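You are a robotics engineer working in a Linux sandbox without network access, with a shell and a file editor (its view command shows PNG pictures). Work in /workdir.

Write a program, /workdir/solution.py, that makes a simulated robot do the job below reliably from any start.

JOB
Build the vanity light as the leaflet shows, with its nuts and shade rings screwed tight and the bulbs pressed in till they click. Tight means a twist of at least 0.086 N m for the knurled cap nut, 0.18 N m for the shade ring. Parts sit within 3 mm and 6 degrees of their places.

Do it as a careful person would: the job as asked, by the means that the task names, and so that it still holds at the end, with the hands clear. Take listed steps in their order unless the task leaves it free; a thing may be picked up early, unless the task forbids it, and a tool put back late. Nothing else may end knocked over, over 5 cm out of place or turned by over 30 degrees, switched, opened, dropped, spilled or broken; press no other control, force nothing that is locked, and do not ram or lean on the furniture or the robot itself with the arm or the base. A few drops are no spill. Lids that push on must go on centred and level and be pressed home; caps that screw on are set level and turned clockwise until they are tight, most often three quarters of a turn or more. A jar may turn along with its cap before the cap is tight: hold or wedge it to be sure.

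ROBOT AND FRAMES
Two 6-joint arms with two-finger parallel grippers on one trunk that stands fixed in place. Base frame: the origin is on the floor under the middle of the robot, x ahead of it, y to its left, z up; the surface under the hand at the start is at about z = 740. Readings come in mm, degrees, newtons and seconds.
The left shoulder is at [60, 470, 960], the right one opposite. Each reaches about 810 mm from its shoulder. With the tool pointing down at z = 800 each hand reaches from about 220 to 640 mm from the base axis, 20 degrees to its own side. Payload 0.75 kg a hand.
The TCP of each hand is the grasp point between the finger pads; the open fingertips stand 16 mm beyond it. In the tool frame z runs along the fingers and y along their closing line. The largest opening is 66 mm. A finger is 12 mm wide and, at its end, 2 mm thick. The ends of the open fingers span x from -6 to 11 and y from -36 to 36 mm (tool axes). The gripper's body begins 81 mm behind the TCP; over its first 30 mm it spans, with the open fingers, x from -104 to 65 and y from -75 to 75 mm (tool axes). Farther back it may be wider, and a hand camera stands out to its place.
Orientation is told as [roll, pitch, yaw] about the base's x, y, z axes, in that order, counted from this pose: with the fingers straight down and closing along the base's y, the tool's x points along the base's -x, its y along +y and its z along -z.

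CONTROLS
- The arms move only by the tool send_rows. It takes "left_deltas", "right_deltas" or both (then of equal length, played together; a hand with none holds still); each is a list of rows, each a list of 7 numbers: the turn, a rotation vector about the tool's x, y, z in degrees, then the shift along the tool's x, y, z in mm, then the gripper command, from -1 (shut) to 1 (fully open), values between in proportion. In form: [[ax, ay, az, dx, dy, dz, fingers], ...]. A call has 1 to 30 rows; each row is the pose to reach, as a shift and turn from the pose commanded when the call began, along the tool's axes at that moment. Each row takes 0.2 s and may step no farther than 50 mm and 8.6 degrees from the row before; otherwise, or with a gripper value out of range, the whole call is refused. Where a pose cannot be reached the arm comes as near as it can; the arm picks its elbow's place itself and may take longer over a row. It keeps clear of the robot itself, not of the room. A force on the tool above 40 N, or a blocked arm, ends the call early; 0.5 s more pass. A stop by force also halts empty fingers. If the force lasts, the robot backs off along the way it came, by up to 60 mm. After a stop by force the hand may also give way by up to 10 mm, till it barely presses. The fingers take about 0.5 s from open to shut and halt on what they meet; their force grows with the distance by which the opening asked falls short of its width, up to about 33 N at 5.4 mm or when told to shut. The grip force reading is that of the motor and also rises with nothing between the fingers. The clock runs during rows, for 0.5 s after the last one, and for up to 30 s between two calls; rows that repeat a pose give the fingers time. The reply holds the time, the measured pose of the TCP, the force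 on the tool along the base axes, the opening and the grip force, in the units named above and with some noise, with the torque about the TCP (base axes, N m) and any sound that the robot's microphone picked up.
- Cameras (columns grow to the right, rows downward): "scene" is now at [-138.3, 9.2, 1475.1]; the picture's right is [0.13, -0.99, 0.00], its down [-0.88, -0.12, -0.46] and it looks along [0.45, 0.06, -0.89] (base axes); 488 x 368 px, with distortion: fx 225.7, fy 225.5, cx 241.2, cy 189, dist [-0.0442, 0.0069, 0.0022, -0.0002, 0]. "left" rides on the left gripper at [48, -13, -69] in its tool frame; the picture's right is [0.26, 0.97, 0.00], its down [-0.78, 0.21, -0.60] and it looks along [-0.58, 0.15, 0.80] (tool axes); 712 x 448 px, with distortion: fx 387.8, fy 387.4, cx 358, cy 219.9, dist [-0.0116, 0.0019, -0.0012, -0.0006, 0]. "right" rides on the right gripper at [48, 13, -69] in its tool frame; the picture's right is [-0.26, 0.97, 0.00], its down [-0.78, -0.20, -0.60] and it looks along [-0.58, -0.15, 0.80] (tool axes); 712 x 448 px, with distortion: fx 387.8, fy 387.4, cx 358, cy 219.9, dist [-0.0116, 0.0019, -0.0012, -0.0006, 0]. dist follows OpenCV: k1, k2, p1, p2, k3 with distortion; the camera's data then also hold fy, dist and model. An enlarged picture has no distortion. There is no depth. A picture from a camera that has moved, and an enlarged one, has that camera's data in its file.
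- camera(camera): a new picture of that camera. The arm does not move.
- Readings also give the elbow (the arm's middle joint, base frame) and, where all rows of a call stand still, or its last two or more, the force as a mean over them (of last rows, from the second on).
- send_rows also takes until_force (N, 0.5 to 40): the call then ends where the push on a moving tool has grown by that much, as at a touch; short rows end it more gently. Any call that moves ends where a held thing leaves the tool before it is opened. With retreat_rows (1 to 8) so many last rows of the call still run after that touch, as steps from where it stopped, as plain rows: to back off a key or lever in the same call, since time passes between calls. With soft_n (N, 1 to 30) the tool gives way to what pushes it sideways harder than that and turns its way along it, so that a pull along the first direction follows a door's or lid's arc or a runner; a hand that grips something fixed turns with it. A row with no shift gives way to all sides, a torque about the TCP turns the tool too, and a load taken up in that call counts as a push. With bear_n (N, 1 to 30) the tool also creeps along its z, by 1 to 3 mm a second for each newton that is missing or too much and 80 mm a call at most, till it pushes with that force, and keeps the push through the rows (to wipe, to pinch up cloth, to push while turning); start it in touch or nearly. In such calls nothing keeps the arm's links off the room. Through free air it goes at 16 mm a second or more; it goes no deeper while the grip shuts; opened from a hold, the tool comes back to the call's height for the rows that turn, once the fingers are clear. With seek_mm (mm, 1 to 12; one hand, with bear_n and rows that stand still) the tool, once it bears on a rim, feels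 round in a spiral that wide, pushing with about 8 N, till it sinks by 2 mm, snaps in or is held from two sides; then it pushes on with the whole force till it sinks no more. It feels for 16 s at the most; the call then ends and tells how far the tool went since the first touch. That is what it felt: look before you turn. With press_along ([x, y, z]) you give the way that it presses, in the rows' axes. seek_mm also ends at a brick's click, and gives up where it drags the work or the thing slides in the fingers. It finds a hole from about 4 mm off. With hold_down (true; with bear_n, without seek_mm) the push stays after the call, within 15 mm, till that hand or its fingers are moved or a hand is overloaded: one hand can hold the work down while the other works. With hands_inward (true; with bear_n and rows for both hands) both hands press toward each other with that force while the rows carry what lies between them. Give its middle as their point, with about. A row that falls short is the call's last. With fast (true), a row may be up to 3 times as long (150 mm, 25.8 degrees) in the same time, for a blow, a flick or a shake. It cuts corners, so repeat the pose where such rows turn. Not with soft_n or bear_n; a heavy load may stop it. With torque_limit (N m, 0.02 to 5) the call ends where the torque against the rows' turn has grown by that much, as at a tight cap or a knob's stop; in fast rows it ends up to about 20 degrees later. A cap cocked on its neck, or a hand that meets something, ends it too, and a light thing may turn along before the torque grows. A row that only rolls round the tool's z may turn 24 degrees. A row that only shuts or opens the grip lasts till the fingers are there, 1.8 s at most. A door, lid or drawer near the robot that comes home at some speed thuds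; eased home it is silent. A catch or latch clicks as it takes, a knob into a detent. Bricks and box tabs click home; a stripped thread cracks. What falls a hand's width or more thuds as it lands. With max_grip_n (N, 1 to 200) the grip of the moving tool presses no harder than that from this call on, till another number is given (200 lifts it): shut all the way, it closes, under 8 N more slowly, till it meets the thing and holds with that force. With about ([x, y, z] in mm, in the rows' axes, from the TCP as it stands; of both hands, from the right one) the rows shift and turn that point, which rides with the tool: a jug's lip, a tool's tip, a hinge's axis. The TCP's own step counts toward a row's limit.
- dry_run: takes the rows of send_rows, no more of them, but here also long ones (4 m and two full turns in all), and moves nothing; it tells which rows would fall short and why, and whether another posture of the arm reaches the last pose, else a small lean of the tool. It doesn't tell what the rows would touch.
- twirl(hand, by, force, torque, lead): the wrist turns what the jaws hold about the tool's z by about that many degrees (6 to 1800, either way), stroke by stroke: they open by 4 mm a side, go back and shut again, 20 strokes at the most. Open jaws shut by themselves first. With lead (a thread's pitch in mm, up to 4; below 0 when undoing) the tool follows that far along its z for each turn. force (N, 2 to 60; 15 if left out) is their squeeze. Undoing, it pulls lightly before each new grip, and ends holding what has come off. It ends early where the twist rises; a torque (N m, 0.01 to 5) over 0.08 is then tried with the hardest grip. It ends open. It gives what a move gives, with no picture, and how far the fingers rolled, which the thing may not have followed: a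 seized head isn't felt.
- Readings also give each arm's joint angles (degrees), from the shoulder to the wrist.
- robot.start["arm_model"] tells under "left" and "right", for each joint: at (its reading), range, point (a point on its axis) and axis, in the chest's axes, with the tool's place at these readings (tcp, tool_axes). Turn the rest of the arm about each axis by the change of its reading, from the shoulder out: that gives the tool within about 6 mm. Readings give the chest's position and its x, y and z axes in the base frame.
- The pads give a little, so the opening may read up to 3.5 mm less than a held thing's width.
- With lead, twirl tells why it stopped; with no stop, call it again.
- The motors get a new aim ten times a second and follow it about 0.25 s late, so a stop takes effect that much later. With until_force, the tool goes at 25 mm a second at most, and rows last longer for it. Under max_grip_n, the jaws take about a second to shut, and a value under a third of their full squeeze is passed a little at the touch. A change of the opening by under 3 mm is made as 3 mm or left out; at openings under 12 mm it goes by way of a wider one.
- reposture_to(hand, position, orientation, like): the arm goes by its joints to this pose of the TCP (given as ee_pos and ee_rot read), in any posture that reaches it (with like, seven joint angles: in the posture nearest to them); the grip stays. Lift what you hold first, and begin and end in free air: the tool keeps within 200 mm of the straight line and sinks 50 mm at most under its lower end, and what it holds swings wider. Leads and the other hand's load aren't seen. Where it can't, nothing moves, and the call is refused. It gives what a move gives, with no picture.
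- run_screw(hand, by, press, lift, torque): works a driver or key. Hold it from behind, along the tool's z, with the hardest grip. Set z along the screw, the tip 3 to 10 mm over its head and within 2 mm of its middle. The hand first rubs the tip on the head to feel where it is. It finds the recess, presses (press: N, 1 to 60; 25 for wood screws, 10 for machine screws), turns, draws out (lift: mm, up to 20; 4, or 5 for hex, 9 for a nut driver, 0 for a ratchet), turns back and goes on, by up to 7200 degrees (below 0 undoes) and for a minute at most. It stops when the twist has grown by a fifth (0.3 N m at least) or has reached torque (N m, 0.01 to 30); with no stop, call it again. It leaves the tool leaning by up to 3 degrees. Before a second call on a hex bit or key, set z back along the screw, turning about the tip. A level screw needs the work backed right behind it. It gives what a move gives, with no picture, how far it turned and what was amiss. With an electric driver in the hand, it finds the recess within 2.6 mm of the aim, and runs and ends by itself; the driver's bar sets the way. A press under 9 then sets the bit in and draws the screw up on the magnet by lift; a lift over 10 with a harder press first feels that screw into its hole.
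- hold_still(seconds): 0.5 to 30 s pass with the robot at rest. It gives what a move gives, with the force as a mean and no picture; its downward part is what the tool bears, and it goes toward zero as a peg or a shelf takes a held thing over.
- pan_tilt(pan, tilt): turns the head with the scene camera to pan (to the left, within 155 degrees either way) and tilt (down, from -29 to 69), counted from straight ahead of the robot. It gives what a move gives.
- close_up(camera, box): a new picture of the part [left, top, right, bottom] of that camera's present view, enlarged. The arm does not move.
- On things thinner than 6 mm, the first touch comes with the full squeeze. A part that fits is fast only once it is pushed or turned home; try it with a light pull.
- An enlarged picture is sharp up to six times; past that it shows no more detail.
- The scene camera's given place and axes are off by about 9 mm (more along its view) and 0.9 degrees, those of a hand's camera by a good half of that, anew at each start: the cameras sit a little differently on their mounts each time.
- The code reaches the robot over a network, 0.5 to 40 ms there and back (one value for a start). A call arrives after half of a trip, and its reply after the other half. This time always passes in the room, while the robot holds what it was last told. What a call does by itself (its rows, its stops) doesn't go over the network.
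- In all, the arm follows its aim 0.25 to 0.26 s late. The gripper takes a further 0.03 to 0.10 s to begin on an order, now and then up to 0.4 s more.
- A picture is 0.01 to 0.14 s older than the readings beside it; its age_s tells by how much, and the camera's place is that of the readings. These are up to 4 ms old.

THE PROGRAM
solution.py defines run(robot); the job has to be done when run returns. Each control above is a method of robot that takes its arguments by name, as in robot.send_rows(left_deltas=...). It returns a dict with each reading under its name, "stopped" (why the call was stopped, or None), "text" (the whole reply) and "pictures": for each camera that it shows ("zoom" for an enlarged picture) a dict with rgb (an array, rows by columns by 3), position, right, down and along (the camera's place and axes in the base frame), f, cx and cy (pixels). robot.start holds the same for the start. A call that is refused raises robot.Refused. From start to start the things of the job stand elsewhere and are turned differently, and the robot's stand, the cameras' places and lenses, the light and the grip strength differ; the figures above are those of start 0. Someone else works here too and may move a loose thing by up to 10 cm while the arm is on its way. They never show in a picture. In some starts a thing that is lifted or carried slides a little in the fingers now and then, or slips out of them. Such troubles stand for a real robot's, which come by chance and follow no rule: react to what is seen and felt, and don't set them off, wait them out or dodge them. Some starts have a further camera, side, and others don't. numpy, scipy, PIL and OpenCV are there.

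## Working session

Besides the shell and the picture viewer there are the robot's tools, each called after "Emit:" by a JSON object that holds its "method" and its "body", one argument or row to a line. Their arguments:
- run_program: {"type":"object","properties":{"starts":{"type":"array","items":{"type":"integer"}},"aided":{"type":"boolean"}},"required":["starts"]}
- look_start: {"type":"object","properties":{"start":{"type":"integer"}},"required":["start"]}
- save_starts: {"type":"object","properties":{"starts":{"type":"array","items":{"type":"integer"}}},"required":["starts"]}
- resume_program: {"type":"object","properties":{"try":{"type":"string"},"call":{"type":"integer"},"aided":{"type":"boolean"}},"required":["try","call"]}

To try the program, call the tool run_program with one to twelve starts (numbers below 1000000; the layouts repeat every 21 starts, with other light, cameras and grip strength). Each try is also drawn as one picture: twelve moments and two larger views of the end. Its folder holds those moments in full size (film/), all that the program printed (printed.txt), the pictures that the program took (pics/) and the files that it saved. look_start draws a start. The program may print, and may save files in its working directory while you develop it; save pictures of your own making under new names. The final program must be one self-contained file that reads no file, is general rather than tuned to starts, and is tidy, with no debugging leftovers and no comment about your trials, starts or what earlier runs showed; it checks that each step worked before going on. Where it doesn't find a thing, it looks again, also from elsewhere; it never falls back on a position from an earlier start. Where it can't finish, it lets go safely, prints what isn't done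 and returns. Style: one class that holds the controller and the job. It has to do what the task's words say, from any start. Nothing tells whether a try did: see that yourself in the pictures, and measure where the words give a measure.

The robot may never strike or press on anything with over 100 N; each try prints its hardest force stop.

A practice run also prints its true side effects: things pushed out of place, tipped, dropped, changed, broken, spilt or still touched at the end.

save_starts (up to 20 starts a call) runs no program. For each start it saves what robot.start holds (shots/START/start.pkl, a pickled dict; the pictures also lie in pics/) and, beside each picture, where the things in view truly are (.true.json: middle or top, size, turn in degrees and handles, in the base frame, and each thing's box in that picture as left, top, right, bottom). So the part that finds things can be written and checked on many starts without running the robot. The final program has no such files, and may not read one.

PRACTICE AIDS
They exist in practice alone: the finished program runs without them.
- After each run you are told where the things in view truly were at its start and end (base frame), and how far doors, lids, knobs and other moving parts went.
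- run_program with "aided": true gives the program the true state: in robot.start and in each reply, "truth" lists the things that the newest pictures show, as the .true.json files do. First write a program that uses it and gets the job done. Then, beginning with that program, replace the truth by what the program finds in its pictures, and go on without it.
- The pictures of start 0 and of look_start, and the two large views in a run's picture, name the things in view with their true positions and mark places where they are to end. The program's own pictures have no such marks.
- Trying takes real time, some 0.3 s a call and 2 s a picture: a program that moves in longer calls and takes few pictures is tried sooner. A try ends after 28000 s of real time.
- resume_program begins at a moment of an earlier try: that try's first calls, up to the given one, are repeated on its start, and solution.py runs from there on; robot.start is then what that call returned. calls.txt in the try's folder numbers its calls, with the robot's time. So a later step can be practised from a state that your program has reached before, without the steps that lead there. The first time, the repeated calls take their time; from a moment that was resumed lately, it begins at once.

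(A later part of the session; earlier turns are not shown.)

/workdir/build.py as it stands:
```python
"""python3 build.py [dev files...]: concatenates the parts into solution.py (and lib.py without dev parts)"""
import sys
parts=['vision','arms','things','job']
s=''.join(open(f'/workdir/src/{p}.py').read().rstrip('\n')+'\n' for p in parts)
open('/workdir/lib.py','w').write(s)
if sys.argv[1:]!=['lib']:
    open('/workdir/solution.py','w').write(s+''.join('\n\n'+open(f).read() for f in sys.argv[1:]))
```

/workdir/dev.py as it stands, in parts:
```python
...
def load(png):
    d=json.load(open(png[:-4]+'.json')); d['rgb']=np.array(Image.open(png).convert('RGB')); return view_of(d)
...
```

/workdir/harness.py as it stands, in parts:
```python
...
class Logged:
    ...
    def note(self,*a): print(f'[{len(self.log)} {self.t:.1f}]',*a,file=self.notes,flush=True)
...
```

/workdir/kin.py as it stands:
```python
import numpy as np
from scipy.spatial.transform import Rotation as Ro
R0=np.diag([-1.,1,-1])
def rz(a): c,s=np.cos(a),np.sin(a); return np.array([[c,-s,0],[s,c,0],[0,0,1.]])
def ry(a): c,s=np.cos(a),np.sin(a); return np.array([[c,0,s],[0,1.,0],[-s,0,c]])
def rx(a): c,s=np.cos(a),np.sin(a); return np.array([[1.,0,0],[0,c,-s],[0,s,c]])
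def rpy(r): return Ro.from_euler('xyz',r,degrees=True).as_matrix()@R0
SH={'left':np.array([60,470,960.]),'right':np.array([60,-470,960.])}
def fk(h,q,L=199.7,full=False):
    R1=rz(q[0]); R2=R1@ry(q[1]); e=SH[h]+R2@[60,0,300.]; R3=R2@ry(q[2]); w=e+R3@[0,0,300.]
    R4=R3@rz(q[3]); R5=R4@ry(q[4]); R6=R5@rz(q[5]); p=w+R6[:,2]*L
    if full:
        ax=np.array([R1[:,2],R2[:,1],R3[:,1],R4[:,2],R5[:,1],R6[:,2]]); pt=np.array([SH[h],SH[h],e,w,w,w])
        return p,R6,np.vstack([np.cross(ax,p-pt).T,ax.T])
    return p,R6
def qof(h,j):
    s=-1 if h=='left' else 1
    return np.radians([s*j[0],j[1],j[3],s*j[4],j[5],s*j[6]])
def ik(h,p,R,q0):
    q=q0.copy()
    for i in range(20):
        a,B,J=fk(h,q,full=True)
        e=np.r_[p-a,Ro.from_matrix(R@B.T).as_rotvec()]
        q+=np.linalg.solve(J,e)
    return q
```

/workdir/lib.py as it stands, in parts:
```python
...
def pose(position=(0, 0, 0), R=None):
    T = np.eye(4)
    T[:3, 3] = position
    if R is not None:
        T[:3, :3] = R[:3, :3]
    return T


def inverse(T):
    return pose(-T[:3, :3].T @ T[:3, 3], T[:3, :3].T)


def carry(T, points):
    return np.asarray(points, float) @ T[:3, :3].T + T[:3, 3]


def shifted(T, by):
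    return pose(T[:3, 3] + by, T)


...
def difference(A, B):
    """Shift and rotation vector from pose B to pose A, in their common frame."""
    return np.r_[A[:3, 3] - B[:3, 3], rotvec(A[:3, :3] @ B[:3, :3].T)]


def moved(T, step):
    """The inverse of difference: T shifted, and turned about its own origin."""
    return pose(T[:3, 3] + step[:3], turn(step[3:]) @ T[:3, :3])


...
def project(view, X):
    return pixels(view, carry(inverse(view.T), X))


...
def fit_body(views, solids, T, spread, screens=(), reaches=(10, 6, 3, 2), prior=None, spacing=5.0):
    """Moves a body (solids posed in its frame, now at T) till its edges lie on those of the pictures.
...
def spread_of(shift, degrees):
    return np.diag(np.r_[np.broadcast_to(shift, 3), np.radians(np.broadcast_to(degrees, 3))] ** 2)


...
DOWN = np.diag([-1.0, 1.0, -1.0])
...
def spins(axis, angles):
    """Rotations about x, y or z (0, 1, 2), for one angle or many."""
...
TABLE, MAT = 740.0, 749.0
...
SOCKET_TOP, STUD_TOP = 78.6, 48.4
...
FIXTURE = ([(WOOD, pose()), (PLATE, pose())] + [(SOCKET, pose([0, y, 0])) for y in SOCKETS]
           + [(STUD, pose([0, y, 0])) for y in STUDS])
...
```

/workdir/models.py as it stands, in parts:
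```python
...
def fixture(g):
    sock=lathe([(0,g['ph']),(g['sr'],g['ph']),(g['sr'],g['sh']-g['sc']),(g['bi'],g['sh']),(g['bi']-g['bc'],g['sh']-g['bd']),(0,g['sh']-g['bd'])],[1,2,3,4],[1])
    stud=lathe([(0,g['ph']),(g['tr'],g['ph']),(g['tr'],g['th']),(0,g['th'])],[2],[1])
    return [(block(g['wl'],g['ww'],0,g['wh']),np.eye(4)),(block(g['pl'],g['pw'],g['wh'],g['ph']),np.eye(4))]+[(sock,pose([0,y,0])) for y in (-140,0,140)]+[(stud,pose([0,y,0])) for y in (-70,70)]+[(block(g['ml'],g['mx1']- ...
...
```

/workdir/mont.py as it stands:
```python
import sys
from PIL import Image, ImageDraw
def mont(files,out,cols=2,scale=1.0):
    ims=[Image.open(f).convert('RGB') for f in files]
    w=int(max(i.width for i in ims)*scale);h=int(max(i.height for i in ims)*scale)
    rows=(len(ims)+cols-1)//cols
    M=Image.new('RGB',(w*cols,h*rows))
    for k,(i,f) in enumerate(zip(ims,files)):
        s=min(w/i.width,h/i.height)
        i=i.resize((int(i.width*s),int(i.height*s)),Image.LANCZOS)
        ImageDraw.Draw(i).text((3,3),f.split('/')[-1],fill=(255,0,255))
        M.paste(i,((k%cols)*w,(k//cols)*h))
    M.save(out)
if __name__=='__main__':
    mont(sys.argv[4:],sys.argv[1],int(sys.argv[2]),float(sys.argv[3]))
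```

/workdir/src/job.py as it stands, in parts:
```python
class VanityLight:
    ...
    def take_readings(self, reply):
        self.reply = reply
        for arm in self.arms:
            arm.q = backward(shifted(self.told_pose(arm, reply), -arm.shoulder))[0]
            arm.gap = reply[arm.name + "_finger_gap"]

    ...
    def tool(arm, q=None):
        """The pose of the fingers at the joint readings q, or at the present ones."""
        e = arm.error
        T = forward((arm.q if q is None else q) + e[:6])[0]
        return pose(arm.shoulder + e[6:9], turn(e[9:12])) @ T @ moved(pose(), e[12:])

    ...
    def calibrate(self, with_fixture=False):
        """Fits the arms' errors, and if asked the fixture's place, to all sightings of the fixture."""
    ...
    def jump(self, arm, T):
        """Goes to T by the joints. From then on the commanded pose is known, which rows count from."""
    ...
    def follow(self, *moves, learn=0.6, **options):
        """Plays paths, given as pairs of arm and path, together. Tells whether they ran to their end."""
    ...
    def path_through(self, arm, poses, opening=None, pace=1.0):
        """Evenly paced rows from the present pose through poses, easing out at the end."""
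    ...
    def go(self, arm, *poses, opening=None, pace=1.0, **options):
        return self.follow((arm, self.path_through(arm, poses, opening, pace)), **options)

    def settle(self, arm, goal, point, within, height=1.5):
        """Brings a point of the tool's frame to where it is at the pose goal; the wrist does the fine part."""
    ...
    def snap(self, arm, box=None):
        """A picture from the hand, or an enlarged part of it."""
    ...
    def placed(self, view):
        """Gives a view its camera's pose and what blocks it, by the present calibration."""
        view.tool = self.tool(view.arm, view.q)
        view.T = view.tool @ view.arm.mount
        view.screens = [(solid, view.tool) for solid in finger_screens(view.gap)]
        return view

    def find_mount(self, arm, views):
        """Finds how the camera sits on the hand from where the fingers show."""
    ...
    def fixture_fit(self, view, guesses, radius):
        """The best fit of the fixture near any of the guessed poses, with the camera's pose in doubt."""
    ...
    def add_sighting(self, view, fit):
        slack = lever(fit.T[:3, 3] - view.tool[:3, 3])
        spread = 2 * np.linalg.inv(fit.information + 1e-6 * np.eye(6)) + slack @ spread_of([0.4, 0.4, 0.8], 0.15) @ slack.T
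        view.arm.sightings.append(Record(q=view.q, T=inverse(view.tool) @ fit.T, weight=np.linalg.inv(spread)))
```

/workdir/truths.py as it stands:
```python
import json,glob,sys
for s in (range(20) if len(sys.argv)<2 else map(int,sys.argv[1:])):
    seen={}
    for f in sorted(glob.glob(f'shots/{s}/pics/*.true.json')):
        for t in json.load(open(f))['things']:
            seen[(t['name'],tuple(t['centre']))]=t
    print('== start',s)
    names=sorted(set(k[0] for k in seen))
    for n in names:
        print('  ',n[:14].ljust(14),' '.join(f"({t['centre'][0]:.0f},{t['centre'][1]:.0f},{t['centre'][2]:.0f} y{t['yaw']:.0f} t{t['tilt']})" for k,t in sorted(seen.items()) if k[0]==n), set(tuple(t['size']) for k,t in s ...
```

```bash
cd /workdir && cat dev.py models.py exp2.py; ls runs; ls start0/pics; python3 truths.py 0
```

```text
import sys,pickle,json,glob,os
sys.path.insert(0,'/workdir/src')
from vision import *
from PIL import Image
np.set_printoptions(precision=2,suppress=True,linewidth=200)
def load(png):
    d=json.load(open(png[:-4]+'.json')); d['rgb']=np.array(Image.open(png).convert('RGB')); return view_of(d)
def draw(view,solids,screens=(),scale=2,col=(0,255,0),img=None,spacing=4):
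    if img is None: img=cv2.resize(view.rgb,None,fx=scale,fy=scale,interpolation=cv2.INTER_CUBIC)
    e=edges_of(view,solids,list(screens)+getattr(view,'screens',[]),spacing)
    for u in e.uv:
        p=np.round((u+0.5)*scale-0.5).astype(int); cv2.circle(img,tuple(map(int,p)),1 if scale>1.5 else 0,col,-1)
    return img
def save(img,name='/workdir/m1.png'): Image.fromarray(img).save(name)
def grid(imgs,cols):
    h=max(i.shape[0] for i in imgs);w=max(i.shape[1] for i in imgs);rows=(len(imgs)+cols-1)//cols
    M=np.zeros((rows*h,cols*w,3),np.uint8)
    for k,i in enumerate(imgs): M[k//cols*h:k//cols*h+i.shape[0],k%cols*w:k%cols*w+i.shape[1]]=i
    return M
from kin import rpy,R0,qof,ik,fk,SH,rz,ry,rx
def pics(run):
    log,truth=pickle.load(open(f'/workdir/runs/{run}/log.pkl','rb')); out=[]; last=None
    for n,k,r,p,cmd in log:
        if 'time_s' in r: last=r
        for c,pic in p.items(): out.append(Record(cam=k.get('camera',c),zoom=c=='zoom',pic=pic,r=last,cmd=cmd))
    return out,truth
def toolpose(r,h): return pose(r[h+'_ee_pos'],rpy(r[h+'_ee_rot']))
NOM={}
for h,s in (('left',1),('right',-1)):
    al=unit([-0.5777,0.153*s,0.8018]); ri=unit(np.cross(UP,al))*-1; NOM[h]=pose([48,-13*s,-69],np.c_[ri,np.cross(al,ri),al])
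def allpts(view,solids,eye,spacing):
    out=[]
    for shape,T in solids:
        own=carry(inverse(T),eye); distance=max(np.linalg.norm(own-shape.middle)-0.5*min(shape.size,100),40)
        step=np.exp(np.round(np.log(spacing*distance/view.f[0])*3)/3)
        X,al,o=outline(shape,own,step); out.append((carry(T,X),al@T[:3,:3].T,o@T[:3,:3].T))
    return [np.concatenate(v) for v in zip(*out)]
def bundle(obs,x0,sig,reaches,spacing=5,x=None,verbose=True):
    """obs: list of (view, build(x)->(solids,screens,Tcam), idx)"""
    x=np.array(x0 if x is None else x,float); x0=np.array(x0,float); sig=np.array(sig,float)
    for reach in reaches:
        data=[]
        for view,build,idx in obs:
            S,scr,view.T=build(x); eye=view.T[:3,3].copy()
            X,al,o=allpts(view,S,eye,spacing); C=carry(inverse(view.T),X); uv=pixels(view,C)
            keep=(C[:,2]>20)&(uv>4).all(1)&(uv<view.size-5).all(1)
            for shape,T in list(S)+list(scr):
                b=inverse(T); keep[keep]=~hides(shape,carry(b,(X+0.4*o)[keep]),carry(b,eye))
            if keep.sum()<5: continue
            t=unit(project(view,X[keep]+0.1*al[keep])-uv[keep]); e=Record(X=X[keep],uv=uv[keep],tangent=t,normal=np.c_[-t[:,1],t[:,0]])
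            off,worth=edge_peaks(view,e,reach+2); J=np.zeros((keep.sum(),len(idx)))
            for k,i in enumerate(idx):
                for eps in (1e-4*sig[i],-1e-4*sig[i]):
                    y=x.copy(); y[i]+=eps; S2,_,Tc=build(y); X2=allpts(view,S2,eye,spacing)[0]
                    if len(X2)==len(X): J[:,k]=((pixels(view,carry(inverse(Tc),X2[keep]))-e.uv)*e.normal).sum(1)/eps; break
            data.append((J,np.array(idx),off,worth))
        step=np.zeros(len(x))
        for width in np.geomspace(reach*0.6,max(reach*0.25,0.7),5):
            H=np.diag(1/sig**2); g=-(x-x0)/sig**2; sc=[]
            for J,idx,off,worth in data:
                miss=off-(J@step[idx])[:,None]; vote=worth*np.exp(-0.5*(miss/width)**2); tot=vote.sum(1)
                target=(vote*off).sum(1)/np.maximum(tot,1e-9); w=tot/(tot+0.15)*np.minimum(tot+0.2,1)/(2*max(width,1))
                H[np.ix_(idx,idx)]+=J.T@(J*w[:,None]); g[idx]+=J.T@(w*target); sc.append((worth*np.exp(-0.5*miss**2)).max(1).mean())
            step=np.linalg.solve(H,g)
        x+=step
        if verbose: print('reach',reach,'score',np.mean(sc).round(3),np.min(sc).round(3))
    for view,build,idx in obs: view.T=build(x)[2]
    return x,np.sqrt(np.diag(np.linalg.inv(H))),np.array(sc)
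from dev import *
def corners(g,side,a=(7.92,-2.1,16,1.65,.19,.357,.097,.444)):
    xa,xb,zt,t,sa,sb,si,so=a; Lz=45
    c=[(xa,0,zt),(xb,0,zt),(xa,t,zt),(xb,t,zt),(xa+sa*Lz,si*Lz,zt-Lz),(xb-sb*Lz,si*Lz,zt-Lz),(xa+sa*Lz,t+so*Lz,zt-Lz),(xb-sb*Lz,t+so*Lz,zt-Lz)]
    return np.array([(x,side*(g/2+y),z) for x,y,z in c])
def screens(g):
    out=[]
    for s in (-1,1):
        c=corners(g,s); m=c.mean(0); c=c+np.sign(c-m)*0.8
        out.append(hull(c)); out.append(hull([(x,s*(g/2+y),z) for x,z in ((17,-29),(-19,-29),(31,-45),(31,-70),(-34,-70)) for y in (3.5,26)]))
    return out
G0=dict(wl=450,ww=100,wh=12,pl=400,pw=48,ph=28,sr=16,sh=76,sc=0.7,bi=12,bd=18,bc=1.0,tr=2.5,th=46,mx0=-160,mx1=177,ml=942,
  cr=26,ci=17,ch=18,cz=8,gr=24.5,gi=17,rr=22,ri=17,rh=20,hr=17,sr1=61,sr2=59,sz=34,shi=17.5,sht=2,nr=8.8,nz=13)
def fixture(g):
    sock=lathe([(0,g['ph']),(g['sr'],g['ph']),(g['sr'],g['sh']-g['sc']),(g['bi'],g['sh']),(g['bi']-g['bc'],g['sh']-g['bd']),(0,g['sh']-g['bd'])],[1,2,3,4],[1])
    stud=lathe([(0,g['ph']),(g['tr'],g['ph']),(g['tr'],g['th']),(0,g['th'])],[2],[1])
    return [(block(g['wl'],g['ww'],0,g['wh']),np.eye(4)),(block(g['pl'],g['pw'],g['wh'],g['ph']),np.eye(4))]+[(sock,pose([0,y,0])) for y in (-140,0,140)]+[(stud,pose([0,y,0])) for y in (-70,70)]+[(block(g['ml'],g['mx1']-g['mx0'],-9,0,feet=False),pose([(g['mx1']+g['mx0'])/2,0,0]))]
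def parts(g):
    cup=lathe([(g['ci'],-9),(20,-9),(g['cr'],g['cz']-9),(g['cr'],g['ch']-9),(g['ci'],g['ch']-9)],[0,3,4],[2])
    gas=lathe([(g['gi'],-2),(g['gr'],-2),(g['gr'],2),(g['gi'],2)],[1,2,3],[1])
    ring=lathe([(g['ri'],-10),(g['rr'],-10),(g['rr'],g['rh']-10),(g['ri'],g['rh']-10)],[0,1,2,3],[1])
    sh=lathe([(g['shi'],-17),(30,-17),(50,-5),(g['sr1'],g['sz']-17),(g['sr2'],g['sz']-17),(48,-3),(30,-15),(g['shi'],g['sht']-17)],[3,7],[])
    bar=block(410,56,-11,11,holes=[(y,g['hr']) for y in (-140,0,140)]+[(y,3.6) for y in (-70,70)])
    return {'socket cup':cup,'shade gasket':gas,'shade ring':ring,'frosted dish shade':sh,'lamp cover bar':bar}
def world(g,truth):
    c=np.mean([t['centre'] for t in truth if 'gasket' in t['name']],0); F=pose([c[0]-128,c[1]-125,749]); pp=parts(g)
    S=[(s,F@T) for s,T in fixture(g)]
    for t in truth:
        if t['name'] in pp and t['tilt']==0 and (t['name']!='lamp cover bar' or t['yaw']==-90): S.append((pp[t['name']],pose(t['centre'])))
    return S,F
class Dev(VanityLight):
    def over(self,arm,p,yaw=None,tilt=0):
        yaw=-15*arm.side if yaw is None else yaw
        b=math.atan2(p[1]-arm.shoulder[1],p[0]-arm.shoulder[0])
        return pose(p,spins(2,b)@spins(1,-math.radians(tilt))@spins(2,math.radians(yaw)-b)@DOWN)
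    def tiles(self,arm):
        v=self.snap(arm)
        for box in ((0,0,356,224),(356,0,712,224),(178,200,534,424)): self.snap(arm,box)
        return v
    def main(self):
        L,R=self.arms; V={'left':[],'right':[]}; start=int(os.getcwd().split('start')[-1])
        self.jump(R,self.over(R,[230,-200,1100])); self.jump(L,self.over(L,[230,200,1100]))
        for a in self.arms: V[a.name].append(self.tiles(a))
        for l,r in (([430,200,1100],[430,-200,1100]),([430,570,1100],[350,-20,1060]),([230,570,1100],[300,-330,1100])):
            self.follow((L,self.path_through(L,[self.over(L,l)])),(R,self.path_through(R,[self.over(R,r)])))
            for a in self.arms: V[a.name].append(self.tiles(a))
        if start>=6: return
        t=time.process_time()
        for a in self.arms: self.note('mount',self.find_mount(a,V[a.name]),difference(a.mount,camera_mount(a.side))*[1,1,1,57,57,57])
        truth=self.robot.start['truth']; g=np.mean([t['centre'] for t in truth if 'gasket' in t['name']],0)
        self.fixture=pose([g[0]-128,g[1]-125,MAT])
        for a in self.arms:
            for v in V[a.name]:
                self.placed(v); f=self.fixture_fit(v,[moved(self.fixture,[0,0,0,0,0,y]) for y in (-.05,0,.05)],60)
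                if f: self.note(a.name,f.score,f.count,difference(f.T,self.fixture)*[1,1,1,57,57,57])
                if f and f.score>.5 and f.count>150: self.add_sighting(v,f); self.calibrate()
        self.note('cpu',time.process_time()-t)
        def look(a):
            v=self.snap(a); f=fit_body([v],FIXTURE,self.fixture,spread_of(4,1),reaches=(14,10,6,3,2))
            self.note('look',round(f.score,2),f.count,difference(f.T@inverse(self.fixture)@v.tool,v.tool)*[1,1,1,57,57,57])
            if f.score>.45 and f.count>60: self.add_sighting(v,f); self.calibrate()
        def err(a,T): return difference(self.tool(a),T)*[1,1,1,57,57,57]
        # bulbs and stands from near by
        for t in [t for t in truth if 'bulb' in t['name']][:2]:
            c=np.array(t['centre'],float); d=np.linalg.norm(c[:2]-L.shoulder[:2]); tilt=max(0,(d-520)/3)
            T=self.over(L,c,40,tilt)@pose([0,0,-110]); self.go(L,shifted(T,[0,0,40]),T); self.snap(L); self.note('bulb',err(L,T))
        for y,yaw in ((140,-30),(0,10),(70,-90),(140,30),(-70,-40)):
            p=carry(self.fixture,[0,y,SOCKET_TOP+25]); d=np.linalg.norm(p[:2]-L.shoulder[:2])
            if d>600: continue
            T=self.over(L,p,yaw,max(0,(d-570)/3))
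            self.go(L,shifted(self.tool(L),[0,0,35]),shifted(T,[0,0,75]),shifted(T,[0,0,50])); self.note('high',err(L,shifted(T,[0,0,50]))); look(L)
            self.go(L,T); self.note('hover',err(L,T)); look(L); n=len(self.robot.log)
            m=self.settle(L,T,np.array([0,0,16.]),0.3); self.note('settled',m,len(self.robot.log)-n,err(L,T)); look(L)
            T2=shifted(self.tool(L),[0,0,-6]); self.go(L,T2); self.note('down',err(L,T2))
        for a in self.arms: self.note(a.error[:6]*57,a.error[6:9],a.error[9:12]*57,a.error[12:15],a.error[15:]*57,np.degrees(a.lead))
        for o in (50,35,20,5): self.follow((L,[(None,o)])); self.snap(L)
002_start1
003_start0
004_start0
005_start0
005_start11
005_start3
006_start0
006_start1
006_start10
006_start13
006_start18
006_start3
006_start5
006_start7
007_start0
008_start10
008_start11
008_start12
008_start13
008_start17
008_start19
008_start3
008_start4
008_start5
008_start6
008_start7
008_start9
000_left.json
000_left.png
000_right.json
000_right.png
000_scene.json
000_scene.png
== start 0
   frosted dish s (327,523,766 y80 t0) (558,509,766 y7 t0) (609,-197,766 y-52 t0) {(122.0, 122.0, 34.0)}
   knurled cap nu (262,-262,749 y-82 t87) (420,-220,759 y90 t0) {(18.0, 18.0, 20.0)}
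   lamp cover bar (327,150,760 y-90 t0) {(410.0, 56.0, 22.0)}
   push-in bulb   (408,699,759 y35 t76) (528,709,759 y59 t76) {(45.0, 45.0, 74.0)}
   shade gasket   (573,195,759 y90 t0) (573,275,759 y90 t0) (573,355,759 y90 t0) {(49.0, 49.0, 4.0)}
   shade ring     (560,13,759 y-124 t0) (581,116,759 y-70 t0) {(44.0, 44.0, 20.0)}
   socket cup     (335,-161,758 y-98 t0) (367,-339,755 y-167 t16) (420,-140,758 y90 t0) {(52.0, 52.0, 18.0)}
```

View /workdir/start0/pics/000_scene.png

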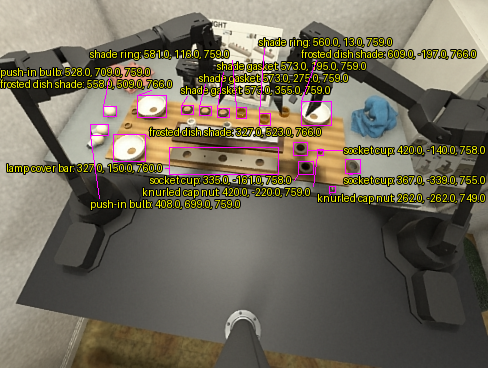

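```bash
cd /workdir && python3 truths.py 1 2 3 5 8 | cut -c1-200; python3 - <<'E'
import json,glob
f=sorted(glob.glob('shots/1/pics/*.true.json'))[0]
d=json.load(open(f)); print(d.keys()); print(d['things'][:2])
E
ls /tmp/*.pkl; cat runs/007_start0/notes.txt | head -40
```

```text
== start 1
   frosted dish s (370,475,766 y90 t0) (540,475,766 y90 t0) (563,-179,766 y90 t0) 
   knurled cap nu (376,-393,750 y64 t0) (438,-202,759 y-164 t0) 
   lamp cover bar (317,131,760 y97 t0) 
   push-in bulb   (449,687,759 y-31 t76) (565,744,759 y90 t76) 
   shade gasket   (573,195,759 y90 t0) (573,275,759 y90 t0) (573,355,759 y90 t0) 
   shade ring     (573,25,759 y90 t0) (588,87,759 y-100 t0) 
   socket cup     (277,-142,756 y46 t19) (335,-279,758 y-61 t0) (442,-138,758 y3 t0) 
== start 2
   frosted dish s (333,561,766 y20 t0) (523,530,766 y-95 t0) (602,-143,766 y-45 t0) 
   knurled cap nu (383,-161,759 y90 t0) (420,-170,759 y90 t0) 
   lamp cover bar (327,200,760 y-90 t0) 
   push-in bulb   (333,770,759 y140 t76) (585,729,759 y-58 t76) 
   shade gasket   (573,245,759 y90 t0) (573,325,759 y90 t0) (573,405,759 y90 t0) 
   shade ring     (557,87,759 y174 t0) (622,148,759 y-177 t0) 
   socket cup     (303,-111,758 y-87 t0) (339,-220,758 y-110 t0) (440,-105,758 y-63 t0) 
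== start 3
   frosted dish s (420,425,766 y90 t0) (579,440,766 y-15 t0) (595,-235,766 y90 t0) 
   knurled cap nu (412,-239,759 y126 t0) (486,-249,759 y-134 t0) 
   lamp cover bar (355,103,760 y-93 t0) 
   push-in bulb   (447,618,759 y-52 t76) (634,559,768 y95 t75) 
   shade gasket   (623,145,759 y90 t0) (623,225,759 y90 t0) (623,305,759 y90 t0) 
   shade ring     (586,-131,759 y116 t0) (673,-129,759 y-139 t0) 
   socket cup     (344,-296,758 y-10 t0) (351,-173,758 y36 t0) (470,-190,758 y90 t0) 
== start 5
   frosted dish s (370,375,766 y90 t0) (559,383,766 y161 t0) (562,-307,766 y28 t0) 
   knurled cap nu (276,-386,750 y142 t0) (420,-320,759 y90 t0) 
   lamp cover bar (327,50,760 y-90 t0) 
   push-in bulb   (342,574,759 y-162 t76) 
   shade gasket   (573,95,759 y90 t0) (573,175,759 y90 t0) (573,255,759 y90 t0) 
   shade ring     (548,-157,759 y80 t0) (611,-47,759 y128 t0) (621,-163,759 y-129 t0) 
   socket cup     (344,-206,758 y-76 t0) (356,-387,758 y-162 t0) (424,-265,758 y-113 t0) 
== start 8
   frosted dish s (370,475,766 y90 t0) (540,475,766 y90 t0) (612,-242,766 y147 t0) 
   knurled cap nu (382,-272,759 y21 t0) (456,-191,759 y139 t0) 
   lamp cover bar (327,150,760 y-90 t0) 
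   push-in bulb   (531,663,759 y-13 t76) (693,506,759 y-124 t76) 
   shade gasket   (573,195,759 y90 t0) (573,275,759 y90 t0) (573,355,759 y90 t0) 
   shade ring     (606,34,759 y-116 t0) (685,-106,750 y-152 t0) 
   socket cup     (315,-255,758 y156 t0) (323,-367,749 y-35 t0) (420,-140,758 y90 t0) 
dict_keys(['time_s', 'things'])
[{'name': 'lamp cover bar', 'centre': [317.0, 131.0, 760.0], 'size': [410.0, 56.0, 22.0], 'yaw': 97.0, 'tilt': 0, 'foot_top_z': [749.0, 771.0]}, {'name': 'socket cup', 'centre': [277.0, -142.0, 756.0], 'size': [52.0, 52.0, 18.0], 'yaw': 46.0, 'tilt': 19, 'foot_top_z': [735.0, 777.0]}]
/tmp/007_start0.pkl
/tmp/008_start10.pkl
/tmp/008_start11.pkl
/tmp/008_start12.pkl
/tmp/008_start13.pkl
/tmp/008_start17.pkl
/tmp/008_start19.pkl
/tmp/008_start3.pkl
/tmp/008_start4.pkl
/tmp/008_start5.pkl
/tmp/008_start6.pkl
/tmp/008_start7.pkl
/tmp/008_start9.pkl
[37 8.8] mount 0.8167404310271822 [-3.05  1.08  4.23  0.26  0.44  0.04]
[37 8.8] mount 0.7782146150326686 [-3.37  0.4  -0.18  0.19 -0.15  0.58]
[37 8.8] left 0.7682907145044843 306 [-25.5  -17.46  -5.69  -3.1    2.99   0.29]
[37 8.8] left 0.6515335723361642 235 [ 2.39  1.72 -0.34 -0.26 -0.32 -0.13]
[37 8.8] right 0.7237150559916369 53 [-20.05  16.7   -4.96   1.13  -1.91   2.09]
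[37 8.8] right 0.8061359102217887 253 [-18.56   8.94   4.97   1.61   2.04   2.92]
[37 8.8] cpu 0.8542853559999999
[39 12.0] bulb [-4.01 -2.76 -5.56 -0.45  0.9   0.22]
[41 13.3] bulb [ 2.98  0.76  1.86  0.05 -0.4  -0.05]
[42 15.7] high [-0.02  0.17  0.83 -0.19 -0.35 -0.03]
[43 15.7] look 0.59 382 [-0.73  2.06 -0.25 -0.76  0.38  0.09]
[44 16.6] hover [ 1.4  -0.56  0.59 -0.03  0.06 -0.2 ]
[45 16.6] look 0.58 442 [-0.83  0.04 -0.43 -0.13 -0.13 -0.17]
[49 19.5] settled 0.22622503887781759 4 [ 0.    0.19 -0.39 -0.02  0.49 -0.13]
[50 19.5] look 0.59 447 [-0.23 -0.13  0.3  -0.13 -0.   -0.09]
[51 20.5] down [-0.14  0.41 -0.6   0.09  0.02  0.44]
[52 22.0] high [ 0.41 -0.04 -0.65  0.11 -0.   -0.04]
[53 22.0] look 0.59 623 [-0.95 -0.92 -0.11  0.11  0.24  0.2 ]
[54 23.0] hover [ 0.41 -0.25 -0.28  0.19  0.34  0.05]
[55 23.0] look 0.58 649 [-0.91 -0.42 -0.17  0.51 -0.1   0.29]
[58 25.2] settled 0.2502559677901988 3 [ 0.05  0.26  0.31 -0.02  0.16  0.08]
[59 25.2] look 0.58 648 [-0.4  -0.57  0.36  0.32 -0.07  0.26]
[60 26.2] down [-1.03  1.13 -1.77  0.08 -0.06  0.01]
[61 28.5] high [ 0.22  0.02  1.28  0.03 -0.14  0.08]
[62 28.5] look 0.7 612 [ 0.7  -1.62 -2.25 -0.15 -0.54 -0.31]
[63 29.4] hover [0.3  0.05 1.19 0.01 0.1  0.21]
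[64 29.4] look 0.7 697 [ 0.57 -1.53 -1.47 -0.24 -0.29 -0.29]
[65 30.2] settled 0.23872389316412598 1 [ 0.1   0.22 -0.54  0.06  0.23  0.13]
[66 30.2] look 0.7 702 [ 0.73 -0.92 -0.69 -0.   -0.19 -0.22]
[67 31.2] down [-0.53 -0.25 -0.29  0.07  0.01 -0.06]
[68 33.8] high [-0.12  0.56  0.66 -0.05 -0.17 -0.15]
[69 33.8] look 0.61 347 [ 0.24  0.67  0.57 -0.42  0.04  0.15]
[70 34.7] hover [0.23 0.03 0.77 0.06 0.2  0.05]
[71 34.7] look 0.57 465 [-0.28 -0.04  0.44 -0.13 -0.12  0.09]
[71 34.7] settled 0.2607102556896251 0 [0.32 0.04 0.71 0.08 0.22 0.04]
[72 34.7] look 0.56 465 [-0.26 -0.03  0.54 -0.12 -0.08  0.07]
[73 35.8] down [-0.44 -0.24 -1.83  0.03  0.27  0.34]
[74 37.8] high [-1.2   0.56 -2.46  0.05 -0.06  0.14]
[75 37.8] look 0.62 437 [-0.21  0.45 -0.25 -0.03  0.16 -0.13]
[76 38.8] hover [ 0.12 -0.6  -0.33  0.06 -0.05 -0.32]
```

```bash
cd /workdir && cat > exp4.py <<'E'
D6=np.array([1,1,1,57.3,57.3,57.3])
class Dev(VanityLight):
    def over(self,arm,p,yaw=None,tilt=0):
        b=math.atan2(p[1]-arm.shoulder[1],p[0]-arm.shoulder[0])
        yaw=math.degrees(b) if yaw is None else yaw
        return pose(p,spins(2,b)@spins(1,-math.radians(tilt))@spins(2,math.radians(yaw)-b)@DOWN)
    def state(self,a,tag,T=None):
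        r=self.reply; t=self.tool(a)
        self.note(tag,'tcp',t[:3,3]-self.fixture[:3,3],'err',None if T is None else difference(t,T)*D6,'F',r[a.name+'_force'],'gap',a.gap,'grip',r[a.name+'_grasp_force'])
    def look(self,a,zoom=True,fit=True):
        v=self.snap(a)
        if fit:
            f=fit_body([v],FIXTURE,self.fixture,spread_of(4,1),reaches=(14,10,6,3,2))
            self.note('look',round(f.score,2),f.count,difference(f.T@inverse(self.fixture)@v.tool,v.tool)*D6)
            if f.score>.45 and f.count>60: self.add_sighting(v,f); self.calibrate()
        if zoom:
            u=project(v,carry(v.tool,[1.5,0,18])); self.snap(a,[u[0]-178,u[1]-112,u[0]+178,u[1]+112])
        r=self.robot.log[-1][2]
        for t in r.get('truth',[]):
            if np.linalg.norm(np.array(t['centre'])-v.tool[:3,3])<75: self.note('   truth',t['name'],np.array(t['centre'])-self.fixture[:3,3],'in tool',carry(inverse(v.tool),t['centre']),t['yaw'],t['tilt'])
    def shut(self,a,opening=0,**k):
        self.follow((a,[(None,opening)]),**k)
    def pick(self,a,T,open_to,shut_to=0,high=60,look=True,**k):
        top=self.tool(a); top[2,3]=max(top[2,3],900); P=T@pose([0,0,-high]); Q=P.copy(); Q[2,3]=max(Q[2,3],900)
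        self.go(a,top,Q,P,opening=open_to)
        if look: self.look(a,fit=False)
        self.go(a,T@pose([0,0,-22])); self.settle(a,T@pose([0,0,-22]),np.array([0,0,16.]),0.6)
        self.go(a,T,pace=.5); self.state(a,'at',T); self.shut(a,shut_to,**k); self.state(a,'shut',T)
        held=self.tool(a)
        if look: self.look(a,fit=False)
        self.go(a,shifted(T,[0,0,30]),pace=.6); self.state(a,'lifted',shifted(T,[0,0,30]))
        if look: self.look(a,fit=False)
        return held
    def bring(self,a,T,high=50):
        top=self.tool(a); top[2,3]=max(top[2,3],900); Q=shifted(T,[0,0,high]); Q2=Q.copy(); Q2[2,3]=max(Q[2,3],900)
        self.go(a,top,Q2,Q)
    def relay(self,c,height,tips,width,spot):
        L,R=self.arms
        T=self.over(R,[c[0],c[1],MAT+tips+16])@pose([-1.5,0,0]); h=self.pick(R,T,min(width+16,66)); off=carry(inverse(h),[c[0],c[1],MAT])
        T=self.over(R,[spot[0],spot[1],MAT+.5])@pose(-off); self.bring(R,T,20); self.go(R,T,pace=.4); self.state(R,'put',T); p=carry(self.tool(R),off)
        self.shut(R,min(width+12,66)); self.go(R,shifted(T,[0,0,60])); self.look(R,fit=False); self.go(R,self.over(R,[300,-300,950])); return p
    def hover(self,a,y,z,off,yaw=None,R=None):
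        def goal():
            p=carry(self.fixture,[0,y,z]); return (self.over(a,p,yaw) if R is None else pose(p,R))@pose(-off)
        self.bring(a,goal(),45); self.look(a); self.go(a,goal()); self.look(a,zoom=False)
        self.note('settle',self.settle(a,goal(),off,0.3)); self.state(a,'hover',goal()); self.look(a); return goal()
    def down(self,a,T,steps):
        for d in steps:
            G=shifted(T,[0,0,-d]); self.go(a,G,pace=.3,learn=0); self.state(a,f'down {d}',G)
            if self.tool(a)[2,3]-G[2,3]>4 or self.reply['stopped']: return False
        return True
    def raw(self,a,name,**k):
        self.take_readings(getattr(self.robot,name)(**k)); self.state(a,name)
    def still(self,a,n=3,**k):
        self.raw(a,'send_rows',**{a.name+'_deltas':[[0,0,0,0,0,0,2*a.opening/66-1]]*n},**k)
    def away(self,a,opening):
        self.shut(a,opening); self.state(a,'open'); self.jump(a,shifted(self.tool(a),[0,0,50])); self.look(a)
    def keep(self):
        pickle.dump((self.arms,self.fixture,self.T),open(f'/tmp/exp4_{len(self.robot.log)}.pkl','wb')); self.note('KEPT',len(self.robot.log))
    def survey(self):
        L,R=self.arms; V={'left':[],'right':[]}
        def at(a,y): return pose([235,y,1100],spins(2,math.radians(-15*a.side))@DOWN)
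        self.jump(L,at(L,700)); self.jump(R,at(R,-340))
        for a in self.arms: V[a.name].append(self.snap(a))
        for l,r in ((450,-200),(200,-80)):
            self.follow((L,self.path_through(L,[at(L,l)])),(R,self.path_through(R,[at(R,r)])))
            for a in self.arms: V[a.name].append(self.snap(a))
        self.T={}
        for r in [self.robot.start]+[l[2] for l in self.robot.log]:
            for t in r.get('truth',[]): self.T[(t['name'],tuple(t['centre']))]=t
        g=np.mean([t['centre'] for t in self.T.values() if 'gasket' in t['name']],0); self.fixture=pose([g[0]-130,g[1]-125,MAT])
        self.note(list(self.T))
        for a in self.arms:
            self.note('mount',self.find_mount(a,V[a.name]))
            for v in V[a.name]:
                self.placed(v); f=self.fixture_fit(v,[moved(self.fixture,[0,0,0,0,0,y]) for y in (-.05,0,.05)],60)
                if f and f.score>.5 and f.count>100: self.add_sighting(v,f); self.calibrate()
        for a,y in ((R,-140),(L,70)):
            self.go(a,self.over(a,carry(self.fixture,[-30,y,170]))); self.look(a,zoom=False)
            self.go(a,self.over(a,[300,250*a.side+50,930]))
    def near(self,name,x,y):
        return min((t for t in self.T.values() if name in t['name']),key=lambda t:math.hypot(t['centre'][0]-x,t['centre'][1]-y))
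    def bar(self):
        L,R=self.arms; c=self.near('bar',327,50)['centre']
        h=self.pick(L,self.over(L,[c[0],c[1],MAT+21],-90),66); off=carry(inverse(h),[c[0],c[1],MAT])
        T=self.hover(L,0,SOCKET_TOP+5-20,off,R=h); self.down(L,T,[10,20,35,45,50,53]); self.look(L); self.away(L,66); self.keep()
    def nut(self):
        L,R=self.arms; p=self.relay(self.near('nut',420,-320)['centre'],20,3,18,(330,-20))
        h=self.pick(L,self.over(L,[p[0],p[1],MAT+19])@pose([-1.5,0,0]),34); off=carry(inverse(h),p); off[1]=0
        T=self.hover(L,70,STUD_TOP+4,off); self.keep(); self.down(L,T,[6,10,14,17]); self.look(L)
        self.still(L,bear_n=4,seek_mm=3); self.look(L)
        self.raw(L,'twirl',hand='left',by=1080,force=15,torque=0.15,lead=1.0); self.look(L); self.away(L,34); self.keep()
    def cup(self):
        L,R=self.arms; p=self.relay(self.near('cup',424,-265)['centre'],18,4,52,(330,-20))
        h=self.pick(L,self.over(L,[p[0],p[1],MAT+20])@pose([-1.5,0,0]),66); off=carry(inverse(h),p); off[1]=0
        T=self.hover(L,0,SOCKET_TOP+4,off); self.down(L,T,[8,20,40,47,50]); self.look(L); self.away(L,66); self.keep()
    def gasket(self):
        L,R=self.arms; c=self.near('gasket',573,255)['centre']
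        h=self.pick(L,self.over(L,[c[0],c[1],757-2+16])@pose([-1.5,0,0]),64,max_grip_n=6); off=carry(inverse(h),[c[0],c[1],757]); off[1]=0
        T=self.hover(L,0,SOCKET_TOP+4,off); self.down(L,T,[8,20,27]); self.look(L); self.away(L,64); self.shut(L,66,max_grip_n=200); self.keep()
    def main(self):
        self.survey(); self.keep(); self.bar(); self.nut(); self.cup(); self.gasket()
E
python3 build.py exp4.py harness.py
```

```text
(no output)
```

Emit:
{"method": "run_program", "body": {
  "starts": [5],
  "aided": true
}}

```text
start 5: the program ran to its end; ended at 46 s after 70 calls; force stops 1, the hardest at 40 N; side effects: none; picture: runs/009_start5/film.png
truly, at the start (base frame, mm): lamp cover bar middle [327.0, 50.0, 760.0], turned -90.0 degrees; socket cup middle [344.0, -206.0, 758.0], turned -76.0 degrees; shade gasket middle [573.0, 255.0, 759.0], turned 90.0 degrees; frosted dish shade middle [370.0, 375.0, 766.0], turned 90.0 degrees; socket cup middle [356.0, -387.0, 758.0], turned -162.0 degrees; shade gasket middle [573.0, 175.0, 759.0], turned 90.0 degrees; frosted dish shade middle [559.0, 383.0, 766.0], turned 161.0 degrees; socket cup middle [424.0, -265.0, 758.0], turned -113.0 degrees; shade gasket middle [573.0, 95.0, 759.0], turned 90.0 degrees; frosted dish shade middle [562.0, -307.0, 766.0], turned 28.0 degrees; knurled cap nut middle [420.0, -320.0, 759.0], turned 90.0 degrees; knurled cap nut middle [276.0, -386.0, 750.0], turned 142.0 degrees; shade ring middle [548.0, -157.0, 759.0], turned 80.0 degrees; push-in bulb middle [342.0, 574.0, 759.0], turned -162.0 degrees; shade ring middle [611.0, -47.0, 759.0], turned 128.0 degrees; shade ring middle [621.0, -163.0, 759.0], turned -129.0 degrees
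truly, at the end (base frame, mm): lamp cover bar middle [444.0, 48.0, 809.0], turned -90.0 degrees; socket cup middle [344.0, -206.0, 758.0], turned -76.0 degrees; shade gasket middle [573.0, 255.0, 759.0], turned 90.0 degrees; frosted dish shade middle [370.0, 375.0, 766.0], turned 90.0 degrees; socket cup middle [356.0, -387.0, 758.0], turned -162.0 degrees; shade gasket middle [573.0, 175.0, 759.0], turned 90.0 degrees; frosted dish shade middle [559.0, 383.0, 766.0], turned 161.0 degrees; socket cup middle [424.0, -265.0, 758.0], turned -113.0 degrees; shade gasket middle [573.0, 95.0, 759.0], turned 90.0 degrees; frosted dish shade middle [562.0, -307.0, 766.0], turned 28.0 degrees; knurled cap nut middle [363.0, -85.0, 759.0], turned 133.0 degrees; knurled cap nut middle [276.0, -386.0, 750.0], turned 142.0 degrees; shade ring middle [548.0, -157.0, 759.0], turned 80.0 degrees; push-in bulb middle [342.0, 574.0, 759.0], turned -162.0 degrees; shade ring middle [611.0, -47.0, 759.0], turned 128.0 degrees; shade ring middle [621.0, -163.0, 759.0], turned -129.0 degrees
^^^^^^^^^^^^^^^^^^^^^^^^^^^^^^
  File "solution.py", line 563, in follow
    self.take_readings(self.robot.send_rows(**{k: v.tolist() for k, v in rows.items()}, **options))
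                       ~~~~~~~~~~~~~~~~~~~~^^^^^^^^^^^^^^^^^^^^^^^^^^^^^^^^^^^^^^^^^^^^^^^^^^^^^^^
  File "solution.py", line 768, in call
    try: r=f(**k)
           ~^^^^^
           ~~~~~~~~~~~~^^
Refused: row 1 steps farther than a row can; nothing moved
```

```bash
cd /workdir && cut -c1-230 runs/009_start5/notes.txt | grep -v "^\[9 \|File\|\^\^" | head -90; ls runs/009_start5/pics | grep png | tr '\n' ' '
```

```text
[10 7.4] [('lamp cover bar', (327.0, 50.0, 760.0)), ('socket cup', (344.0, -206.0, 758.0)), ('shade gasket', (573.0, 255.0, 759.0)), ('frosted dish shade', (370.0, 375.0, 766.0)), ('socket cup', (356.0, -387.0, 758.0)), ('shade ga
[10 7.4] mount 0.8220435375349276
[10 7.4] mount 0.7937578436365584
[12 9.6] look 0.72 489 [-2.25 -2.56 -2.2   0.15 -0.17  0.31]
[15 12.7] look 0.67 522 [ 2.57  6.18  0.28 -0.84  0.15 -0.14]
[16 14.3] KEPT 16
[19 16.2]    truth lamp cover bar [-116.   -0.   11.] in tool [-1.76  0.78 68.57] -90.0 0
[24 20.2] at tcp [-116.56   -1.67   20.57] err [-0.56 -1.67 -0.43 -0.19 -0.44  0.16] F [0.8, -1.1, 2.9] gap 65.9 grip 0.0
[25 21.7] shut tcp [-116.38   -1.57   20.26] err [-0.38 -1.57 -0.74 -0.29 -0.43  0.05] F [0.7, 0.6, 7.9] gap 55.4 grip 33.1
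[27 21.7]    truth lamp cover bar [-116.   -0.   11.] in tool [2.6  0.89 9.16] -90.0 0
[28 22.6] lifted tcp [-118.7     1.3    50.23] err [-2.7   1.3  -0.77  0.12  0.17 -0.26] F [0.8, -3.4, -7.0] gap 55.4 grip 33.1
[30 22.6]    truth lamp cover bar [-119.    3.   41.] in tool [2.6  0.71 9.28] -90.0 1
[32 24.2] look 0.23 783 [-1.35 -0.08 -0.28  0.47 -0.55 -0.59]
[33 24.2]    truth lamp cover bar [ -3.   4. 111.] in tool [1.93 1.11 9.33] -90.0 1
[35 25.2] look 0.25 877 [-0.83 -0.59  1.6   0.32  0.24 -0.18]
[35 25.2]    truth lamp cover bar [ 0.  1. 73.] in tool [1.93 1.5  8.76] -90.0 0
[39 28.2] settle 0.04120494703849163
[39 28.2] hover tcp [-0.42 -1.53 83.91] err [-0.04  0.05  0.05 -0.05 -0.01 -0.12] F [-4.9, 6.3, -0.4] gap 55.4 grip 33.1
[40 28.2] look 0.22 887 [-0.64  0.06  2.06  0.46  0.51 -0.08]
[41 28.2]    truth lamp cover bar [ 0. -0. 74.] in tool [2.16 1.45 9.71] -90.0 0
[42 29.2] down 10 tcp [-0.87 -1.18 71.71] err [-0.49  0.39 -2.16  0.34  0.37  0.22] F [-4.2, 4.9, -0.2] gap 55.4 grip 33.1
[43 30.1] down 20 tcp [ 0.56 -2.63 69.32] err [ 0.94 -1.06  5.45 -0.08 -0.11  0.19] F [-5.9, 7.6, 9.3] gap 55.4 grip 32.6
[44 30.1] look 0.29 941 [-1.09  0.4  -0.12 -0.16  0.22 -0.06]
[45 30.1]    truth lamp cover bar [ 1. -2. 60.] in tool [1.61 1.25 9.08] -90.0 0
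[46 31.1] open tcp [ 1.02 -3.54 65.41] err None F [1.8, -0.6, 1.6] gap 65.9 grip 0.1
[48 32.0] look 0.37 724 [-2.06  1.01  1.37 -0.66 -1.7  -0.02]
[49 32.0]    truth lamp cover bar [ 1. -2. 60.] in tool [ 3.74 -1.6  58.69] -90.0 0
[49 32.0] KEPT 49
[52 33.6]    truth knurled cap nut [ -23. -370.   10.] in tool [ 0.99  2.13 70.16] 90.0 0
[57 37.6] at tcp [ -19.47 -368.14   19.96] err [ 2.14  1.28  0.96  0.08 -0.43 -0.13] F [0.2, 1.1, 3.5] gap 33.9 grip 0.1
[58 38.5] shut tcp [ -19.87 -367.85   19.17] err [ 1.74  1.57  0.17  0.04 -0.34 -0.13] F [-0.3, -0.9, 2.5] gap 16.8 grip 33.2
[60 38.5]    truth socket cup [ -19. -315.    9.] in tool [-21.5   48.54  10.21] -113.0 0
[60 38.5]    truth knurled cap nut [ -23. -370.   10.] in tool [ 3.3  -0.71  9.11] 90.0 0
[61 39.5] lifted tcp [ -20.12 -366.92   52.45] err [ 1.5   2.51  3.45  0.23 -0.14 -0.08] F [-0.7, -0.8, -5.7] gap 16.8 grip 33.0
[63 39.5]    truth socket cup [ -19. -315.    9.] in tool [-20.92  47.37  43.49] -113.0 0
[63 39.5]    truth knurled cap nut [ -23. -369.   43.] in tool [ 3.38 -0.84  9.25] 90.0 0
[64 41.6] STOPPED send_rows stopped in row 8 (right hand): the force on the tool passed its limit at 40 N (the readings are from after the stop); the commanded pose is now the measured one
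[64 41.6]    > send_rows stops so far: 1, the hardest at 40 N
[64 41.6]    > send_rows stopped in row 8 (right hand): the force on the tool passed its limit at 40 N (the readings are from after the stop); the commanded pose is now the measured one
[65 43.7]    > send_rows stops so far: 1, the hardest at 40 N
[65 43.7] put tcp [ -69.95 -137.79  157.33] err [ 41.73 -71.46 137.68   2.7   -1.98 -12.17] F [-0.5, -2.0, 3.0] gap 16.8 grip 32.7
[66 44.6]    > send_rows heard: thud
[66 44.6]    > send_rows stops so far: 1, the hardest at 40 N
[67 46.0]    > send_rows stops so far: 1, the hardest at 40 N
[69 46.0] REFUSED send_rows row 1 steps farther than a row can; nothing moved
[69 46.0] Traceback (most recent call last):
    try: job.main()
    self.survey(); self.keep(); self.bar(); self.nut(); self.cup(); self.gasket()
    L,R=self.arms; p=self.relay(self.near('nut',420,-320)['centre'],20,3,18,(330,-20))
    self.shut(R,min(width+12,66)); self.go(R,shifted(T,[0,0,60])); self.look(R,fit=False); self.go(R,self.over(R,[300,-300,950])); return p
    return self.follow((arm, self.path_through(arm, poses, opening, pace)), **options)
    self.take_readings(self.robot.send_rows(**{k: v.tolist() for k, v in rows.items()}, **options))
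    try: r=f(**k)
Refused: row 1 steps farther than a row can; nothing moved

000_left.png 000_right.png 000_scene.png 003_left.png 004_right.png 007_left.png 008_right.png 010_left.png 011_right.png 013_right.png 017_left.png 021_left.png 022_zoom.png 030_left.png 031_zoom.png 033_left.png 034_zoom.png 036_left.png 037_zoom.png 039_left.png 045_left.png 046_zoom.png 049_left.png 050_zoom.png 054_left.png 055_zoom.png 057_right.png 058_zoom.png 066_right.png 067_zoom.png 069_right.png 070_zoom.png 076_right.png 077_zoom.png 
```

```bash
cd /workdir && rm -f m1.png && P=runs/009_start5/pics && python3 mont.py m1.png 2 1 $P/036_left.png $P/045_left.png $P/049_left.png $P/050_zoom.png $P/054_left.png $P/055_zoom.png
```

```text
(no output)
```

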